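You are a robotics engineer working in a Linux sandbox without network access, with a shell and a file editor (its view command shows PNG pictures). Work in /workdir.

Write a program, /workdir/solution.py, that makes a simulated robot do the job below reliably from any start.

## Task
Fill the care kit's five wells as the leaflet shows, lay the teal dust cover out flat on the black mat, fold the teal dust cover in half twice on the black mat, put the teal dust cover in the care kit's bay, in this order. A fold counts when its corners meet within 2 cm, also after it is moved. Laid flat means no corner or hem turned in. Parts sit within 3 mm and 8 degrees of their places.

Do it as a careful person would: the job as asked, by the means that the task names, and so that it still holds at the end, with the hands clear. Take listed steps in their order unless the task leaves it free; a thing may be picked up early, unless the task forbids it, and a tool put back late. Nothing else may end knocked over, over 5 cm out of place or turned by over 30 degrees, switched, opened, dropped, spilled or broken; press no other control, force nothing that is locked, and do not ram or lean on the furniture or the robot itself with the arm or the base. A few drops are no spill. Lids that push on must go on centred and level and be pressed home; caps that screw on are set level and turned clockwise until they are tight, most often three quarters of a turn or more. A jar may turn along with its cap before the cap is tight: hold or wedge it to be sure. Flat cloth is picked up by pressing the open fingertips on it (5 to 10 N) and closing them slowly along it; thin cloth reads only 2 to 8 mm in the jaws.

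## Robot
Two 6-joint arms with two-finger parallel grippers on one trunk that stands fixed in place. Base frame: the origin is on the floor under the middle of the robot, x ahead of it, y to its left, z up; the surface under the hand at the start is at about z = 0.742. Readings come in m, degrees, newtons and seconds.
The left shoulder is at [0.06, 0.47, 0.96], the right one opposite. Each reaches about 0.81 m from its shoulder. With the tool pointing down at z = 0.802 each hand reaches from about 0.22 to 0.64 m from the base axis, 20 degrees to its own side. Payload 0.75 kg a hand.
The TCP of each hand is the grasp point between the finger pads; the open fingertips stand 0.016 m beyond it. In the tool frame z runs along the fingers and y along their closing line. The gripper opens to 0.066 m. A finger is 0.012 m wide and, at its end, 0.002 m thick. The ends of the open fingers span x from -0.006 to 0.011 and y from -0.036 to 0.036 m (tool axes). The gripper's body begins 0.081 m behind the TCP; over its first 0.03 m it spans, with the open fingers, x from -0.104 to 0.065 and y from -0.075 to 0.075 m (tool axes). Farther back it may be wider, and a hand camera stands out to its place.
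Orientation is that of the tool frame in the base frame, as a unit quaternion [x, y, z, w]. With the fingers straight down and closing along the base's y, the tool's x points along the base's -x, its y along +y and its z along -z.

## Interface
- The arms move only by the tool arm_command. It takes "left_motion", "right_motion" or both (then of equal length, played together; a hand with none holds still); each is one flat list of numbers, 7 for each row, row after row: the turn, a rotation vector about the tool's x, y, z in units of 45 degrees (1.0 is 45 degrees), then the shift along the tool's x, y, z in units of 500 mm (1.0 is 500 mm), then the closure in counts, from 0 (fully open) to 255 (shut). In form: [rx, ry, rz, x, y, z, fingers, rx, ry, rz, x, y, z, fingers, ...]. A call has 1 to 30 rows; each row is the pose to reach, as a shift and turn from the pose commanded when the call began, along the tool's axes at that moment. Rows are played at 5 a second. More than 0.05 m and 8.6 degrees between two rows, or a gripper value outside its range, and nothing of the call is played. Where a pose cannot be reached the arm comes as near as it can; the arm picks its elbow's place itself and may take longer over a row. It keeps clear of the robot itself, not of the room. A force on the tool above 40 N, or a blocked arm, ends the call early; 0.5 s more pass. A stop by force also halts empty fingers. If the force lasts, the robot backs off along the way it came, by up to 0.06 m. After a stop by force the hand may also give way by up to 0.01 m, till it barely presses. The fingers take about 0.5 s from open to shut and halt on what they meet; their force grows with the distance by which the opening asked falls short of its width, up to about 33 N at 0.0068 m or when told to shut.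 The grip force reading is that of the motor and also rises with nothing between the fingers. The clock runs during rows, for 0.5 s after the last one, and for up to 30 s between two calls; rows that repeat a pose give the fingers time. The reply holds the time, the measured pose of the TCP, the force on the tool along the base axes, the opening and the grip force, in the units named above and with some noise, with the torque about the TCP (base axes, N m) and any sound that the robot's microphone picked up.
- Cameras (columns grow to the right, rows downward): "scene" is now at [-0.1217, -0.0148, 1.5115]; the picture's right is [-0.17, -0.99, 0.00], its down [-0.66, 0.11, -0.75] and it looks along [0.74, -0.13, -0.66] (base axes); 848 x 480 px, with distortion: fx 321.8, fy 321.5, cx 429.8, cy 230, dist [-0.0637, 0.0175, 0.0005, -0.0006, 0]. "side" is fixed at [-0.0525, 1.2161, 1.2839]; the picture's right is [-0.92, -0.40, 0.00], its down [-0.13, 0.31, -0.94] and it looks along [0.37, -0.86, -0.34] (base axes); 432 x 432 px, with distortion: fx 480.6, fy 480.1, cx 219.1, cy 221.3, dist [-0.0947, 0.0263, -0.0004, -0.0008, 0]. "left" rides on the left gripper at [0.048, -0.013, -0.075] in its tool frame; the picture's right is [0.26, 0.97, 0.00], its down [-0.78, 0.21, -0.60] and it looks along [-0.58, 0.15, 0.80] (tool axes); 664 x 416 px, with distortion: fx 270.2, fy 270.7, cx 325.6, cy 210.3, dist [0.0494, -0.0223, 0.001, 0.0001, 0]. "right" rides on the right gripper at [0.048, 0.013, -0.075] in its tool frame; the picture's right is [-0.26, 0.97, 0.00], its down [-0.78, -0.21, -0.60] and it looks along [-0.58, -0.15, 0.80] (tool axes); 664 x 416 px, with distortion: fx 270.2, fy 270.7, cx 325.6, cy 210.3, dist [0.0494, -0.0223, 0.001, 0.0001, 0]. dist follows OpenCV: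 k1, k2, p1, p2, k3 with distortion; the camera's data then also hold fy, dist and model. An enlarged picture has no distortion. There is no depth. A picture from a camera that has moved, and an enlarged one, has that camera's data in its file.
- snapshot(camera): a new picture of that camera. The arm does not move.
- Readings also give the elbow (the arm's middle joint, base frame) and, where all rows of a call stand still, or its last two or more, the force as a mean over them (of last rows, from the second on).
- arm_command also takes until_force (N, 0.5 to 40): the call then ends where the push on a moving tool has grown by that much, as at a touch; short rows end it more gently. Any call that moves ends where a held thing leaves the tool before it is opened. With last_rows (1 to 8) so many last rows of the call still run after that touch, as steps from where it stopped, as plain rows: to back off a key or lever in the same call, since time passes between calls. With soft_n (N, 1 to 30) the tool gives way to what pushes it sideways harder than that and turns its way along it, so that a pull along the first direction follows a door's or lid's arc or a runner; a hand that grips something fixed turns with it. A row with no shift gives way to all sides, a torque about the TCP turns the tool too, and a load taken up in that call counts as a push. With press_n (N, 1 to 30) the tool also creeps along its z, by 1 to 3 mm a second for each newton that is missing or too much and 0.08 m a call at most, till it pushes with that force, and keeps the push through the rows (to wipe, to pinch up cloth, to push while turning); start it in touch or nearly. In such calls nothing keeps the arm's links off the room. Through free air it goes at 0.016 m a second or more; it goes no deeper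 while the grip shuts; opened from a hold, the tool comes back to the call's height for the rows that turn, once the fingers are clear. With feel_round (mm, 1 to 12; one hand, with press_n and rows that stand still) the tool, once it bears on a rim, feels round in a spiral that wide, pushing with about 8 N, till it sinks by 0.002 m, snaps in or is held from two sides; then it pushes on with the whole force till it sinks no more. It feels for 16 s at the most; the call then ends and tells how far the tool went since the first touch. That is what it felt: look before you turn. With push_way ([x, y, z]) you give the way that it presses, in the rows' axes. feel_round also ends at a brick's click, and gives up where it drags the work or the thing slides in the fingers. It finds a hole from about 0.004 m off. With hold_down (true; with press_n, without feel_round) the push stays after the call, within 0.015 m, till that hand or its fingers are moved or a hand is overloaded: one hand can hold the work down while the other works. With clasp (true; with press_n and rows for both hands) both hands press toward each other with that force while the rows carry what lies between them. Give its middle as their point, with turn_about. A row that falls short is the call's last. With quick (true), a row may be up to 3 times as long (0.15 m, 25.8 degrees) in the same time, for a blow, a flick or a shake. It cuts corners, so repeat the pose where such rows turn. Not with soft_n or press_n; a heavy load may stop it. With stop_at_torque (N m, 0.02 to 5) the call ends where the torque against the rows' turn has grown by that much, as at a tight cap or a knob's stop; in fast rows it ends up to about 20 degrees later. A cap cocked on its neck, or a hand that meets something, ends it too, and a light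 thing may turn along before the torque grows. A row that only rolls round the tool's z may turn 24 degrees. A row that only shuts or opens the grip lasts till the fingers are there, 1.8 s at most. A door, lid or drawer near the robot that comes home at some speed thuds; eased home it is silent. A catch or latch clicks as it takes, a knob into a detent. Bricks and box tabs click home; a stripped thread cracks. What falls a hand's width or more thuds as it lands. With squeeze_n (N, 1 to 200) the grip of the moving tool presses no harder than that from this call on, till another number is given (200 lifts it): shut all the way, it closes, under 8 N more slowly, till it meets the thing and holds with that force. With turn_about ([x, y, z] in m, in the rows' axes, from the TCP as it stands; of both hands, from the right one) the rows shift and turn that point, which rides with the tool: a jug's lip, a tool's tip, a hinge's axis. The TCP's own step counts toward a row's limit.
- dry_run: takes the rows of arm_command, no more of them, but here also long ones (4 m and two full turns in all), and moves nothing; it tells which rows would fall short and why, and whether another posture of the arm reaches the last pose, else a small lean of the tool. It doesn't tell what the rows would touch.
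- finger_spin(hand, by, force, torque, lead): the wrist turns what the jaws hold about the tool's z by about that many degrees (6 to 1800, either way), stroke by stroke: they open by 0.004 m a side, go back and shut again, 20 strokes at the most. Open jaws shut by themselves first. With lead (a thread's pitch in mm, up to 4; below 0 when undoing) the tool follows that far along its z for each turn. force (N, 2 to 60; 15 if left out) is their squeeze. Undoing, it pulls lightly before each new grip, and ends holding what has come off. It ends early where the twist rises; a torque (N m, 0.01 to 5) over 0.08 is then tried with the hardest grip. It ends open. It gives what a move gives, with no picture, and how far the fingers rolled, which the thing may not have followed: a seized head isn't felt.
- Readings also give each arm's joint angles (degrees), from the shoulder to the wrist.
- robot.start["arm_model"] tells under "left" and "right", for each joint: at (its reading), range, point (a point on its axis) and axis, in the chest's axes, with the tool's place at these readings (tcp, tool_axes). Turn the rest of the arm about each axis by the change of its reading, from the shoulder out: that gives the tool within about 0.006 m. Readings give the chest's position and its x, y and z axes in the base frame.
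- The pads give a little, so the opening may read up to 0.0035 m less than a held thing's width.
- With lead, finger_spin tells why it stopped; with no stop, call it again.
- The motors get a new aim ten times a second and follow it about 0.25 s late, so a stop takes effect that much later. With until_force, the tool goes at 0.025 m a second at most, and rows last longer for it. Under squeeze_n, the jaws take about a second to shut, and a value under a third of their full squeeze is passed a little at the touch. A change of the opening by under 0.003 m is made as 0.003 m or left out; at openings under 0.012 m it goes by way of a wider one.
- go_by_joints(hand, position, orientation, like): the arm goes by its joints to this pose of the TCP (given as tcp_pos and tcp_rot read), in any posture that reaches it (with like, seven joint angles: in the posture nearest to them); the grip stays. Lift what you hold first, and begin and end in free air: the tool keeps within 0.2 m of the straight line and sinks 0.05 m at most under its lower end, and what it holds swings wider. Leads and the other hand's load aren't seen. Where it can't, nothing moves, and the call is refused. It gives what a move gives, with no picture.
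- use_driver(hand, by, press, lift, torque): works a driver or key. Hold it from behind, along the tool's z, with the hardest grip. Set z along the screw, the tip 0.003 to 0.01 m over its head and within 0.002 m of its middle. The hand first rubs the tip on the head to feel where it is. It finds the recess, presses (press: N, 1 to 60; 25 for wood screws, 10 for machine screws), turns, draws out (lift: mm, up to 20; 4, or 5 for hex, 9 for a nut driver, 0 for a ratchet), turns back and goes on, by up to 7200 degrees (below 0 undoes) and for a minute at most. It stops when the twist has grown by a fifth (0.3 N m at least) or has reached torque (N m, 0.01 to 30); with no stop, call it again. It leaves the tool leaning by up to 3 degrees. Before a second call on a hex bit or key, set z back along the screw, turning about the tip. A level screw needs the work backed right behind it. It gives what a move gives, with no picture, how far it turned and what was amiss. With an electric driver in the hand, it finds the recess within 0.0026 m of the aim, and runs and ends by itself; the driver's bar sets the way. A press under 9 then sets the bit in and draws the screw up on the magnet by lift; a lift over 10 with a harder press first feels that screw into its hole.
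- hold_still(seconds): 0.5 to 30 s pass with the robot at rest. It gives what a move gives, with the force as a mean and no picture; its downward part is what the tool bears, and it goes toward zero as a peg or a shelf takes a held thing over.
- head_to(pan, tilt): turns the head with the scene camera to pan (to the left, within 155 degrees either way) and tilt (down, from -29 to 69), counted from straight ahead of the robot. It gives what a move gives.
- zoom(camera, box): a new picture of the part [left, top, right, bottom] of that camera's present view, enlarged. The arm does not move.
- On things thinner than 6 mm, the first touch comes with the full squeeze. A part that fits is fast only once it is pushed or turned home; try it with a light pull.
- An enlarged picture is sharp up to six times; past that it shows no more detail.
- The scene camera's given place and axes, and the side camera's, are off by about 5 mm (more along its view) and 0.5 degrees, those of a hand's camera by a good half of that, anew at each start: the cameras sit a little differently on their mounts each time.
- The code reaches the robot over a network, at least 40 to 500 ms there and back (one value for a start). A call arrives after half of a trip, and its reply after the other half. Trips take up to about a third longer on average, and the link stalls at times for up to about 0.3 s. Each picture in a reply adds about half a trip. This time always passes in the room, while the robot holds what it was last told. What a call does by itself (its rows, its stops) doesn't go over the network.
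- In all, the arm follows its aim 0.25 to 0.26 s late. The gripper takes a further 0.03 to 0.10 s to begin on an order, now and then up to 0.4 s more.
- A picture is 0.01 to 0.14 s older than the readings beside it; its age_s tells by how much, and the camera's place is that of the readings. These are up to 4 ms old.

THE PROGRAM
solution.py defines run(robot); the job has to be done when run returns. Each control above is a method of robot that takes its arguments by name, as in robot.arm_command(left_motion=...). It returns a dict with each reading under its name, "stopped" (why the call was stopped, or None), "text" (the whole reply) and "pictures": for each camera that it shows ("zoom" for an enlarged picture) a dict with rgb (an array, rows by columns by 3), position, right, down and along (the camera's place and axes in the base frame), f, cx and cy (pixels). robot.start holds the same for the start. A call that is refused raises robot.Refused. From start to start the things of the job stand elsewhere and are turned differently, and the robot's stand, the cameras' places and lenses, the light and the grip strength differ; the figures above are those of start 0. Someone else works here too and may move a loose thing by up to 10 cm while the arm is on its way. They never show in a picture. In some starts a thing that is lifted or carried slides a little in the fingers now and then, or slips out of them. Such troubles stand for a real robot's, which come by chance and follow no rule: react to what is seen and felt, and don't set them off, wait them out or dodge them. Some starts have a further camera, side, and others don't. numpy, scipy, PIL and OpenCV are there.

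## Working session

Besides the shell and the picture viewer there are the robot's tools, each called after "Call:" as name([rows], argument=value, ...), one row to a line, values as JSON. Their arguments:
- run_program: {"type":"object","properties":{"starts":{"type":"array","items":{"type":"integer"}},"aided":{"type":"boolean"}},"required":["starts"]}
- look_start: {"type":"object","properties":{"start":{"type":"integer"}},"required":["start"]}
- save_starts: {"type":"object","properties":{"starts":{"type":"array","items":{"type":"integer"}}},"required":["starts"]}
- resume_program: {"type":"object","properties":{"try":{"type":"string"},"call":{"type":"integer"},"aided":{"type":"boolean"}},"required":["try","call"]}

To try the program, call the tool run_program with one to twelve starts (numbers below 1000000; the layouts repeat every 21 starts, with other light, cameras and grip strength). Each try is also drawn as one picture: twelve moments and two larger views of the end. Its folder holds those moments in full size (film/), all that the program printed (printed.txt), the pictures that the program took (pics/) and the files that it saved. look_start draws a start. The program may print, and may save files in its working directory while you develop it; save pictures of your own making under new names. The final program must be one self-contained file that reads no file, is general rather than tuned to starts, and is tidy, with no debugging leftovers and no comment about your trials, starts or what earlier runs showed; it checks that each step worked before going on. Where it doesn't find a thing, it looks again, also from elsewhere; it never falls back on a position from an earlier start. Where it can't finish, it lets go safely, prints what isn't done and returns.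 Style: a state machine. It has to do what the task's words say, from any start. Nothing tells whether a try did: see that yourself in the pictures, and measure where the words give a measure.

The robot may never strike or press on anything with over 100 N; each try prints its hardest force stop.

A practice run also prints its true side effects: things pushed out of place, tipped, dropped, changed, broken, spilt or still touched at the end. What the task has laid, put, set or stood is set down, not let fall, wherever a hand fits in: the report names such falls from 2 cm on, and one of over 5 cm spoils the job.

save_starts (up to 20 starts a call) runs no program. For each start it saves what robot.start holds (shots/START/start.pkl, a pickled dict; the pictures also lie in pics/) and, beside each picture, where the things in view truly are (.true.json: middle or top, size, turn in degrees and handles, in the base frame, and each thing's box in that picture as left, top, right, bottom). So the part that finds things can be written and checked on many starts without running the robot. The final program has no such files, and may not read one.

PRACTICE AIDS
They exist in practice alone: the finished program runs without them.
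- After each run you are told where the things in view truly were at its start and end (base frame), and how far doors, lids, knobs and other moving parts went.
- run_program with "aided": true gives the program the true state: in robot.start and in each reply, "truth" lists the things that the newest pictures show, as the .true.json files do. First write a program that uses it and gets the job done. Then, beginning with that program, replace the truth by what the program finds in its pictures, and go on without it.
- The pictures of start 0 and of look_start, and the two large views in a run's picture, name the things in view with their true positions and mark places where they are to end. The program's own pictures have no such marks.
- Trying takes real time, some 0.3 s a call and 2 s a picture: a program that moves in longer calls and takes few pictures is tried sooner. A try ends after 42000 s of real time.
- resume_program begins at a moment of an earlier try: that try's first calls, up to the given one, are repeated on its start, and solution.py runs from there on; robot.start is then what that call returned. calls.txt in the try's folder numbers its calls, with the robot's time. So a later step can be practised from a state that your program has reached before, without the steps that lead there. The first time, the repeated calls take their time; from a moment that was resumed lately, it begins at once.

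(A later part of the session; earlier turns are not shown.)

```bash
cd /workdir/dev; cat p8c_fold.py
```

```text
    # ------------------------------------------------------------ folding and stowing

    def see_folded(self, size, tag):
        """The cloth's outline, which has to be about a rectangle of this size."""
        self.park()
        cloth = self.see_cloth(tag)
        sides = cloth.rectangle()[2]
        if abs(sides - size).max() > 0.07 or not 0.75 < cloth.area / size.prod() < 1.45:
            raise Trouble("the dust cover has come out of its fold")
        return cloth

    def take_best(self, options):
        """Pinches in the best of these ways that keeps the hands apart; returns the pinches, or None after a miss."""
        choices = sorted(itertools.product(*options.values()), key=lambda plans: sum(plan.cost for plan in plans))
        for plans in choices:
            if len(plans) == 1 or between_hands(plans[0].pose(), plans[1].pose(), plans[0].opening) > 0.02:
                pinches = dict(zip(options, plans))
                return pinches if self.take(pinches, 3) else None
        raise Trouble("the hands cannot pinch the dust cover where it lies")

    def drape(self, pinches, goal, facing, hang):
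        """Lifts the ridge between two pinches till both halves hang, and draws them over the table's edge onto the mat.

        The ridge ends at the goal, facing this way.
        """
        rig, toward = self.rig, way(facing)
        start = (rig["left"].tip + rig["right"].tip)[:2] / 2
        turn = wrap(facing + 90 - heading(pinches["left"].point - pinches["right"].point))
        slant = np.degrees(0.035 / length(pinches["left"].point - pinches["right"].point))
        first, edge = turn - facing + np.clip(facing, -slant, slant), goal - toward * (goal[0] - BEFORE_TABLE) / toward[0]
        carry(rig, held_path(rig, pinches, [(start, 0.1, 0)]), 0.1)
        hook("ridge", self, "half", pinches)
        carry(rig, held_path(rig, pinches, [(start + share * (edge - start), hang + 0.05, share * first)
                                            for share in np.linspace(0, 1, 9)]), 0.11)
        rig.wait(0.6)
        hook("pairs", self, "hanging")
        carry(rig, held_path(rig, pinches, [(edge + share * (goal - edge), rise * hang, np.interp(share, [0.16, 0.7], [first, turn]))
                                            for share, rise in DRAPE]), 0.09)
        hook("pairs", self, "laid")

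    def leave_fold(self, aways, opening):
        """Lets go of the fold, and moves the hands apart."""
        rig = self.rig
        apart = unit(rig["left"].tip - rig["right"].tip)[:2]
        let_go(rig, dict.fromkeys(HANDS, aways), opening)
        rig.move({name: [leaned(rig[name], rig[name].tip + at(0.03 * SIDE[name] * apart, 0.02), rig[name].pose[1])] for name in HANDS})

    def fold_once(self):
        """Both hands pinch up the line midway between the long hems, and lay the halves down with their hems toward the robot."""
        rig, cloth = self.rig, self.cloth
        self.far, self.ironed = "left" if self.mat.centre[1] > 0 else "right", False
        side, box, corners, options = SIDE[self.far], cloth.box(), cloth.corners(), {}
        across, along = unit(box[1] - box[0]), unit(box[0] - box[3])
        for name, ends in zip(HANDS, (corners[:2], corners[:1:-1])):
            out = SIDE[name] * along
            hems = [cloth.edge(end - 0.06 * out, sign * across) for end, sign in zip(ends, (-1, 1))]
            middle = cloth.edge(np.mean(hems, 0) + 0.06 * out - STAGGER * across, out)
            plans = pinch_options(rig[name], middle - INSET * out, heading(across), 0.052, (1, 1), 0, self.blocks)
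            options[name] = list(itertools.islice(plans, 3))
        hook("flat", self)
        pinches = self.take_best(options)
        if pinches is None:
            return "inspect"
        hook("ridge", self, "ridge", pinches)
        self.drape(pinches, CREASE_AT * [1, side], side * STRIP_TURN, 0.135)
        self.tail = CREASE_AT * [1, side] - 0.15 * way(side * STRIP_TURN)
        self.leave_fold(way(side * STRIP_TURN), 0.04)
        return "bare_hem"

    def see_strip(self):
        """The middles of the strip's closed edge and of its hems, and the way from the former to the latter."""
        cloth = self.see_folded(STRIP, "strip")
        middle, along, sides = cloth.rectangle()
        along = along * np.sign(along[1])
        out, points = normal_of(along), []
        for sign in (-1, 1):
            ends = [cloth.edge(middle + 0.04 * sign * out + end * sides[1] / 2 * along, end * along) for end in (-1, 1)]
            points.append(cloth.edge(np.mean(ends, 0) + 0.03 * sign * out, sign * out))
        hook("strip", self, along, out, points)
        return *points, out

    def see_bare(self, hem, out, aside):
        """How much of the lower hem lies bare, so far to the left and to the right of its middle."""
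        spots = {name: hem - SIDE[name] * aside * normal_of(out) for name in HANDS}
        camera = self.rig.enlarge(at([spot + a * normal_of(out) + b * out for spot in spots.values()
                                      for a in (-0.04, 0.04) for b in (-0.05, 0.04)], MAT_Z))
        bare = {name: hem_band(camera, spot, out)[1] for name, spot in spots.items()}
        hook("bared", self, camera, bare)
        return bare

    def bare_hem(self):
        """Both hands slide the strip's upper layer toward the closed edge, till a narrow band of the lower one lies bare."""
        rig, (crease, hem, out) = self.rig, self.see_strip()
        bare, draws = self.see_bare(hem, out, 0.06), {}
        for name in HANDS:
            spot = crease + DRAW_INSET * out - SIDE[name] * DRAW_APART * normal_of(out)
            draws[name] = next(pinch_options(rig[name], spot, heading(out) + 90, DRAW_OPENING, (2, 2), 0, self.blocks), None)
        if min(bare.values()) < BARING - 0.0015 and None not in draws.values():
            travel(rig, {name: plan.pose(0.03) for name, plan in draws.items()}, self.blocks, DRAW_OPENING)
            touch_down(rig, draws)
            for _ in range(4):
                short = {name: BARING - width + 0.001 * (not width) for name, width in bare.items() if width < BARING - 0.001}
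                if short:
                    draw_back(rig, draws, {name: -(lack + 0.0005) * out for name, lack in short.items()})
                    bare = self.see_bare(hem, out, 0.06)
            rig.move({name: [lifted(rig[name], rig[name].pose, MAT_Z + 0.06)] for name in HANDS}, 0.06)
        return "fold_twice"

    def set_on_band(self, name, plan, out):
        """Presses the fingertips down on the bare band, and sets them anew till they are just outside the upper hem."""
        rig = self.rig
        for _ in range(5):
            touch_down(rig, {name: plan}, HEM_PRESS)
            short = HEM_LEAD - finger_lead(rig.look(name), plan, out).mean()
            hook("note", "lead", round((HEM_LEAD - short) * 1e3, 1))
            if abs(short) < 0.0013:
                return
            rig.move({name: [plan.pose(0.022)]}, 0.06)
            plan.point = plan.point + np.clip(0.8 * short, -0.006, 0.006) * out
        raise Trouble("the fingertips do not find the lower hem")

    def fold_twice(self):
        """One hand pinches both hems at their middle, from the bare band; the other the closed edge opposite. Then they drape it."""
        rig, far, near, (crease, hem, out) = self.rig, self.far, OTHER[self.far], self.see_strip()
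        bare = min(self.see_bare(hem, out, HEM_OPENING / 2).values())
        if not 0.004 < bare < 0.015:
            raise Trouble("the hems of the first fold do not lie as they should")
        hems = Pinch(hem - (bare + HEM_INSET) * out, heading(-out), HEM_TILT, HEM_OPENING, (1, 1))
        pinches = {near: hems, far: Pinch(crease + CREASE_INSET * out, heading(-out), 0, HEM_OPENING, (2, 2))}
        travel(rig, {near: hems.pose(0.025)}, self.blocks, HEM_OPENING)
        hems.point = hem_band(rig.look(near), hem, out)[0] - (bare + HEM_INSET) * out
        self.set_on_band(near, hems, out)
        travel(rig, {far: pinches[far].pose(0.035)}, self.blocks, HEM_OPENING)
        touch_down(rig, {far: pinches[far]}, HEM_PRESS)
        gather(rig, pinches, HEM_PRESS)
        hook("undrawn", self)
        lift_pinch(rig, pinches)
        hook("ridge", self, "ridge2", pinches)
        toward = way(self.spine_way())
        self.drape(pinches, PACKET_FROM + [abs(toward) @ [PACKET[1], PACKET[0] / 2], 0.04 * toward[1]], self.spine_way(), 0.19)
        self.tail = rig[near].tip[:2] - 0.19 * toward
        return "take_spine"

    def spine_way(self):
        """The way that the packet's spine is to face: toward the case, as far as the mat leaves room behind it."""
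        return np.interp(self.mat.centre[1], [-0.18, -0.08, 0.07], [-5, -15, -37])

    def plan_handover(self):
        """The left hand's pose, leaning out of the way, and the right hand's pinch beside it at the middle of the spine."""
        left, right = self.rig["left"], self.rig["right"]
        along = unit(left.tip - right.tip)[:2]
        point = (left.tip + right.tip)[:2] / 2 - 0.009 * normal_of(along)
        plans = list(pinch_options(right, point, heading(along) + 90, SPINE_OPENING, (0, 4), 0.85, self.blocks))
        for lean, plan in itertools.product(range(0, 50, 5), plans):
            pose = leaned(left, left.tip + 0.01 * UP, rot(at(normal_of(along), 0.0) * math.radians(lean)) @ left.pose[1], 0.585)
            if min(between_hands(pose, plan.pose(rise), 0.01) for rise in (0.0, 0.04)) > 0.014:
                try:
                    self.rig.trace({"right": self.trail_path(plan)}, 0.2, 60, {"right": right.posture(*plan.pose())})
                    hook("note", "handover", lean, plan.azimuth, plan.tilt)
                    return pose, plan
                except Trouble:
                    continue
        raise Trouble("the right hand cannot take the packet over")

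    def grip_spine(self, plan):
        """Lowers the right hand's jaws astride the raised spine and shuts them; False unless they hold all its layers."""
        rig = self.rig
        rig.move({"right": [plan.pose(0.04)]}, 0.06, opening=plan.opening)
        rig.move({"right": [plan.pose(0.002)]}, 0.04)
        hook("spine", self, "down")
        for opening in np.linspace(plan.opening, 0.0, 3)[1:]:
            rig.follow({"right": [rig["right"].q] + [rig["right"].nearest(*plan.pose(0.002, width), rig["right"].q)
                                                     for width in np.linspace(rig["right"].opening, opening, 5)[1:]]}, opening)
        rig.jaws(["right"], 0.0)
        hook("spine", self, "shut")
        return rig["right"].opening > FOUR_LAYERS

    def take_spine(self):
        """While the left hand keeps the spine up, the right one pinches its middle, so that it stands there; then both let go."""
        rig = self.rig
        hook("stack", self, "draped")
        pose, self.spine = self.plan_handover()
        let_go(rig, {"right": np.zeros(2)}, 0.024)
        carry(rig, {"left": [pose]}, 0.04)
        self.hover_over_spine()
        self.grip_spine(self.spine)
        draw_out(rig, ["left"], 0.02)
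        self.park(["left"])
        hook("stack", self, "handed")
        rig.jaws(["right"], 0.024, 5)
        rig.move({"right": [self.spine.pose(0.045)]}, 0.04)
        return "stow"

    def hover_over_spine(self):
        """Turns the right hand as its pinch on the spine needs it, well away from the left hand, and then brings it there."""
        rig, (pos, axes) = self.rig, self.spine.pose(0.04)
        aside = pos + at(0.07 * unit(pos - rig["left"].tip)[:2], 0.02), axes
        travel(rig, {"right": aside}, self.blocks, self.spine.opening, 0.83)
        rig.move({"right": [(pos, axes)]}, 0.08)

    def trail_path(self, plan):
        """Poses that lead the packet by this pinch on its spine low over the rim and squarely into the bay."""
        end, start, out, paths = self.kit.bay + SPINE_IN_BAY, plan.shut(), way(self.spine_way()), []
        shares = np.linspace(0, 1, 25)[:, None]
        for swerve in np.arange(0.0, 0.13, 0.01):
            knots = start, start + 0.09 * out, end + [swerve, 0.5 * (start[1] - end[1])], end
            spots = sum(math.comb(3, k) * shares ** k * (1 - shares) ** (3 - k) * knot for k, knot in enumerate(knots))
            tail, turns = start - TRAIL * out, []
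            for spot in spots:
                tail = spot - TRAIL * unit(spot - tail)
                turns.append(wrap(heading(spot - tail) - heading(out)))
            paths.append((abs(wrap(heading(out) + turns[-1] + 97)), swerve, spots, turns))
        *_, spots, turns = min(paths)
        hook("note", "swerve", *_)
        heights = np.minimum(np.interp(spots[:, 1] - self.kit.bay[1], *INTO_BAY), 0.02 + 0.8 * length(spots - start))
        return [leaned(self.rig["right"], at(spot, MAT_Z + height),
                       rot([math.radians(BAY_LEAN) * max(0.0, 2 * share - 1), 0, 0])
                       @ attitude(plan.azimuth + turn, plan.tilt * max(0.0, 1 - 2 * share)), 0.58)
                for spot, height, turn, share in zip(spots, heights, turns, shares[:, 0])]

    def stow(self):
        """The right hand takes the packet by its spine and trails it into the bay, so that the corners stay stacked."""
        rig = self.rig
        self.park()
        hook("stack", self, "mat")
        self.see_kit()
        travel(rig, {"right": self.spine.pose(0.045)}, self.blocks, self.spine.opening)
        self.spine.point = self.spine.point - 0.002 * way(self.spine_way())
        for self.spine.opening in (0.056, 0.06, 0.064):
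            if self.grip_spine(self.spine):
                break
            rig.jaws(["right"], 0.024, 5)
        else:
            raise Trouble("the fingers do not get hold of the whole packet")
        carry(rig, {"right": self.trail_path(self.spine)}, 0.09)
        hook("stack", self, "laid")
        self.tail = self.kit.bay + [0.07 * SIDE[OTHER[self.far]], 0.1]
        let_go(rig, {"right": np.array([0.0, 1.0])}, 0.02)
        self.park()
        hook("bay", self)
        hook("stack", self, "bay")
        return None

    def leave_cloth(self):
        """After a fold that has gone wrong."""
        self.put_down(HANDS)
        return "unfold"

    def unfold(self):
        """Pinches the top layer of the folded cloth near its loose corners, so that it falls open when lifted."""
        self.park()
        cloth, options = self.see_cloth("unfold"), []
        blocks = [block for block in self.blocks if block.aside(cloth.centre) > 0]
        for corner, name, jaw_way in itertools.product(cloth.corners(), HANDS, range(0, 180, 30)):
            spot = corner + 0.06 * unit(cloth.centre - corner)
            for plan in itertools.islice(pinch_options(self.rig[name], spot, jaw_way, 0.05, (3, 3), 0, blocks), 1):
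                missed = sum(length(point - spot) < 0.03 for point in self.missed)
                options.append((0.3 * plan.cost + missed + 20 * length(spot - self.tail), name, plan))
        if not options:
            raise Trouble("no hand can pinch the dust cover where it lies")
        _, name, plan = min(options, key=lambda option: option[0])
        if not self.take({name: plan}, 2):
            return "unfold"
        self.holder = name
        carry(self.rig, {name: [upright(self.rig[name], at(plan.point, 1.05), plan.azimuth)]}, 0.15)
        return "trail"

    def recover(self):
        """After a slip: trails what one hand still holds, or else looks afresh."""
        held = [name for name in HANDS if holds(self.rig[name])]
        if not held:
            self.put_down(HANDS)
            return "inspect"
        self.holder = held[0] if len(held) == 1 else self.far or held[0]
        let_go(self.rig, {OTHER[self.holder]: np.zeros(2)})
        self.park([OTHER[self.holder]])
        return "trail"
```

```bash
cd /workdir
cd runs; for s in 0 3 4 5 6 8 9 10 13 15; do echo "== $s"; grep -E "^F (flat|strip|undrawn|draped)|STATE" 121_start$s/out.txt | sed 's/== STATE //' | awk '/^F/{if(l){print l; l=""}; print substr($0,1,110); next}{l=l" "$1}' | cut -c1-230; done
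```

```text
== 0
 inspect pick_up trail take_tail lay_out inspect pick_up trail take_tail lay_out inspect pick_up trail take_tail lay_out inspect lay_out inspect lay_out inspect smooth inspect fold_once
F flat z [3, 11, 11, 1] sides [309, 299, 433, 405]
 bare_hem
F strip    out [-35, -22, -39, -4] along [216, 220, -214, -216] z [9, 1, 13, 7] width 174 skew 2 [0.495 0.106]
 fold_twice
F strip    out [-35, -22, -39, -4] along [216, 221, -214, -216] z [9, 1, 13, 7] width 174 skew 2 [0.495 0.106]
 leave_cloth unfold trail take_tail lay_out inspect pick_up trail take_tail lay_out inspect lay_out inspect lay_out inspect inspect lay_out inspect lay_out inspect smooth inspect fold_once
F flat z [8, 15, 6, 1] sides [302, 310, 427, 428]
 bare_hem
F strip    out [-7, -9, -9, -9] along [218, 220, -212, -215] z [9, 1, 12, 6] width 155 skew 0 [0.484 0.101]
 fold_twice
F strip    out [-12, -9, -11, -9] along [215, 219, -207, -215] z [10, 1, 11, 9] width 159 skew 2 [0.488 0.101]
F undrawn  out [-8, -5, -12, -9] along [198, 202, -194, -202]
 take_spine
F draped   [[0, -3, 12], [-5, -8, 1], [7, 12, 1], [-2, -1, 1]] GAP 23 plan 23 top 31 
== 3
 inspect pick_up trail take_tail lay_out inspect lay_out inspect smooth inspect fold_once
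F flat z [1, 2, 5, 10] sides [313, 303, 436, 425]
 bare_hem
F strip    out [-17, -20, -36, -3] along [214, 227, -221, -208] z [3, 7, 14, 1] width 164 skew 0 [ 0.483 -0.10
 fold_twice
F strip    out [-17, -20, -36, -3] along [214, 227, -221, -208] z [3, 7, 14, 1] width 164 skew 0 [ 0.483 -0.10
F undrawn  out [-10, -10, -29, 2] along [192, 203, -201, -184]
 take_spine
F draped   [[7, -29, 1], [-13, 3, 3], [-7, 0, 18], [12, 26, 1]] GAP 55 plan 55 top 28 
== 4
 inspect pick_up trail take_tail lay_out inspect lay_out inspect lay_out recover trail take_tail lay_out inspect lay_out recover trail take_tail lay_out inspect lay_out inspect smooth inspect fold_once
F flat z [11, 1, 9, 1] sides [314, 295, 433, 415]
 bare_hem
F strip    out [-10, -9, -9, -17] along [219, 217, -208, -212] z [14, 5, 25, 16] width 156 skew -1 [ 0.486 -0.
 fold_twice
F strip    out [-16, -10, -11, -19] along [202, 217, -203, -211] z [13, 6, 24, 16] width 161 skew -1 [ 0.49  -
F undrawn  out [-12, -4, -11, -14] along [193, 199, -191, -198]
 take_spine
F draped   [[-8, -13, 1], [-6, -2, 1], [15, 17, 15], [-2, -1, 18]] GAP 41 plan 38 top 33 
 stow unfold trail take_tail lay_out inspect pick_up trail take_tail lay_out inspect pick_up trail take_tail lay_out inspect lay_out inspect smooth inspect fold_once
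F flat z [1, 5, 1, 16] sides [295, 301, 430, 426]
 bare_hem
F strip    out [-22, -14, -12, -11] along [212, 222, -216, -214] z [6, 6, 2, 1] width 157 skew 0 [ 0.483 -0.10
 fold_twice
F strip    out [-24, -14, -16, -13] along [206, 219, -211, -217] z [6, 6, 3, 1] width 161 skew 1 [ 0.486 -0.10
F undrawn  out [-22, -10, -12, -9] along [192, 205, -198, -203]
 take_spine
F draped   [[20, 1, 8], [-5, 10, 1], [-7, -5, 8], [-8, -7, 1]] GAP 30 plan 29 top 28 
== 5
 inspect pick_up trail take_tail lay_out inspect lay_out inspect smooth inspect fold_once
F flat z [1, 21, 1, 14] sides [297, 305, 435, 408]
 bare_hem
F strip    out [-19, -15, -15, -13] along [216, 217, -217, -218] z [5, 1, 3, 1] width 154 skew 0 [ 0.48  -0.09
 fold_twice
F strip    out [-17, -13, -24, -16] along [214, 218, -214, -217] z [10, 1, 3, 1] width 157 skew -1 [ 0.481 -0.
F undrawn  out [-11, -9, -21, -12] along [198, 204, -202, -205]
 take_spine
F draped   [[6, -4, 1], [-3, -2, 4], [0, 0, 6], [-3, 6, 2]] GAP 13 plan 13 top 39 
== 6
 inspect pick_up trail take_tail lay_out inspect lay_out inspect smooth inspect fold_once
F flat z [1, 1, 1, 9] sides [312, 308, 438, 418]
 bare_hem
F strip    out [-10, -12, -10, -25] along [219, 219, -218, -199] z [5, 2, 0, 1] width 155 skew 0 [0.481 0.1  ]
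 fold_twice
F strip    out [-14, -14, -10, -23] along [217, 220, -215, -199] z [5, 3, 1, 1] width 158 skew 0 [0.484 0.101]
F undrawn  out [-14, -11, -10, -23] along [203, 205, -200, -189]
 take_spine
F draped   [[-5, -10, 5], [-9, -10, 2], [3, 0, 1], [11, 19, 4]] GAP 35 plan 35 top 30 
 stow unfold trail take_tail lay_out recover trail take_tail lay_out inspect lay_out inspect smooth inspect fold_once
F flat z [14, 1, 2, 4] sides [306, 314, 429, 422]
 bare_hem
F strip    out [-16, -8, -6, -7] along [218, 215, -216, -219] z [15, 2, 4, 1] width 157 skew 0 [0.487 0.101]
 fold_twice
F strip    out [-22, -9, -4, -6] along [217, 216, -211, -218] z [16, 2, 3, 1] width 157 skew 0 [0.487 0.102]
F undrawn  out [-21, -6, -6, -7] along [204, 201, -197, -205]
 take_spine
F draped   [[-15, 27, 15], [-3, -3, 4], [23, -21, 3], [-5, -3, 2]] GAP 62 plan 61 top 31 
== 8
 inspect pick_up trail take_tail lay_out inspect lay_out recover trail take_tail lay_out inspect inspect lay_out inspect lay_out inspect lay_out inspect pick_up trail take_tail lay_out inspect lay_out inspect lay_out inspect lay_o
F flat z [15, 6, 1, 17] sides [304, 303, 418, 416]
 bare_hem
F strip    out [-24, -14, -29, -15] along [195, 223, -221, -213] z [17, 6, 9, -1] width 159 skew 3 [0.489 0.09
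 fold_twice
F strip    out [-24, -14, -28, -15] along [194, 223, -221, -213] z [17, 6, 9, -1] width 160 skew 2 [0.491 0.09
F undrawn  out [-22, -9, -19, -5] along [177, 206, -203, -198]
 take_spine
F draped   [[16, 7, 21], [-9, -7, 7], [2, -2, 1], [-9, 2, 4]] GAP 32 plan 29 top 31 
== 9
 inspect pick_up trail take_tail lay_out inspect lay_out inspect smooth inspect fold_once
F flat z [8, 1, 1, 1] sides [314, 307, 436, 426]
 bare_hem
F strip    out [-12, -13, -11, -12] along [217, 218, -218, -219] z [10, 4, 2, 1] width 158 skew 2 [0.486 0.1  
 fold_twice
F strip    out [-17, -14, -8, -9] along [217, 219, -213, -218] z [10, 5, 2, 1] width 159 skew 0 [0.487 0.102]
F undrawn  out [-13, -9, -6, -6] along [202, 203, -200, -204]
 take_spine
F draped   [[-2, 4, 15], [-2, -1, 7], [5, -3, 1], [-1, -1, 1]] GAP 17 plan 10 top 27 
== 10
 inspect pick_up trail take_tail lay_out inspect pick_up trail take_tail lay_out inspect lay_out inspect inspect smooth inspect fold_once
F flat z [6, 13, 5, 6] sides [308, 306, 432, 430]
 bare_hem
F strip    out [-10, -12, -6, -23] along [218, 217, -216, -221] z [11, 1, 7, 1] width 165 skew 0 [ 0.493 -0.10
 fold_twice
F strip    out [-13, -11, -14, -9] along [215, 220, -213, -218] z [11, 1, 9, 1] width 160 skew 0 [ 0.496 -0.10
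F undrawn  out [-12, -7, -12, -5] along [200, 204, -202, -205]
 take_spine
F draped   [[27, -1, 3], [-8, 0, 1], [-10, -3, 12], [-8, 4, 1]] GAP 38 plan 37 top 27 
 stow unfold trail take_tail lay_out inspect lay_out inspect inspect lay_out inspect pick_up trail take_tail lay_out inspect lay_out inspect smooth inspect fold_once
F flat z [11, 17, 1, 13] sides [299, 304, 435, 421]
 bare_hem
F strip    out [-14, -27, -12, -15] along [218, 199, -216, -220] z [13, 1, 2, 1] width 155 skew 2 [ 0.482 -0.0
 fold_twice
F strip    out [-17, -27, -18, -16] along [213, 201, -211, -218] z [16, 1, 3, 1] width 158 skew 0 [ 0.484 -0.1
F undrawn  out [-13, -24, -13, -10] along [198, 187, -198, -204]
 take_spine
F draped   [[30, 0, 14], [-1, -16, 6], [-14, 4, 6], [-16, 11, 1]] GAP 49 plan 47 top 29 
== 13
 inspect pick_up trail take_tail lay_out inspect lay_out inspect lay_out inspect lay_out inspect smooth inspect fold_once
F flat z [5, 14, 3, 6] sides [307, 314, 438, 425]
 bare_hem
F strip    out [-13, -14, -10, -11] along [220, 217, -217, -220] z [9, 1, 4, 3] width 155 skew 1 [0.479 0.101]
 fold_twice
F strip    out [-16, -14, -14, -12] along [217, 219, -211, -218] z [11, 1, 5, 3] width 161 skew -1 [0.484 0.10
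F undrawn  out [-10, -8, -13, -8] along [203, 204, -199, -205]
 take_spine
F draped   [[-3, 0, 12], [-3, -6, 1], [3, 7, 1], [3, -1, 1]] GAP 15 plan 15 top 26 
 stow unfold trail take_tail lay_out inspect lay_out inspect lay_out inspect smooth inspect fold_once
F flat z [14, 15, 9, 5] sides [305, 307, 429, 429]
 bare_hem
F strip    out [-12, -11, -15, -11] along [217, 217, -212, -220] z [15, 1, 13, 1] width 157 skew -1 [0.482 0.1
 fold_twice
F strip    out [-17, -11, -17, -11] along [215, 218, -207, -218] z [16, 1, 12, 1] width 160 skew -1 [0.485 0.1
F undrawn  out [-10, -3, -19, -10] along [199, 200, -197, -207]
 take_spine
F draped   [[-1, 4, 20], [-5, -2, 2], [7, 2, 1], [0, -4, 1]] GAP 21 plan 13 top 27 
== 15
 inspect pick_up trail take_tail lay_out inspect lay_out inspect lay_out inspect smooth inspect fold_once
F flat z [1, 2, 7, 13] sides [311, 308, 435, 421]
 bare_hem
F strip    out [-8, -13, -10, -12] along [214, 219, -219, -218] z [4, 6, 11, 1] width 160 skew 0 [0.491 0.101]
 fold_twice
F strip    out [-12, -14, -15, -12] along [213, 220, -211, -218] z [5, 6, 12, 1] width 156 skew -1 [0.486 0.10
F undrawn  out [-10, -8, -12, -7] along [199, 204, -201, -205]
 take_spine
F draped   [[0, 6, 10], [-1, -8, 7], [5, -1, 1], [-4, 4, 2]] GAP 15 plan 14 top 27 
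 stow unfold trail take_tail lay_out inspect pick_up trail take_tail lay_out inspect lay_out inspect lay_out recover trail take_tail lay_out inspect lay_out inspect pick_up trail take_tail lay_out inspect lay_out inspect smooth in
F flat z [11, 14, 5, 2] sides [302, 307, 435, 412]
 bare_hem
F strip    out [-17, -12, -30, -20] along [210, 221, -221, -207] z [16, 1, 8, 16] width 154 skew -1 [0.481 0.0
 fold_twice
F strip    out [-18, -12, -25, -18] along [207, 220, -222, -211] z [16, 1, 9, 13] width 156 skew -1 [0.483 0.0
F undrawn  out [-13, -7, -19, -13] along [193, 204, -204, -199]
 take_spine
F draped   [[3, 9, 19], [-5, -7, 1], [5, -3, 1], [-3, 1, 2]] GAP 25 plan 18 top 31 
```

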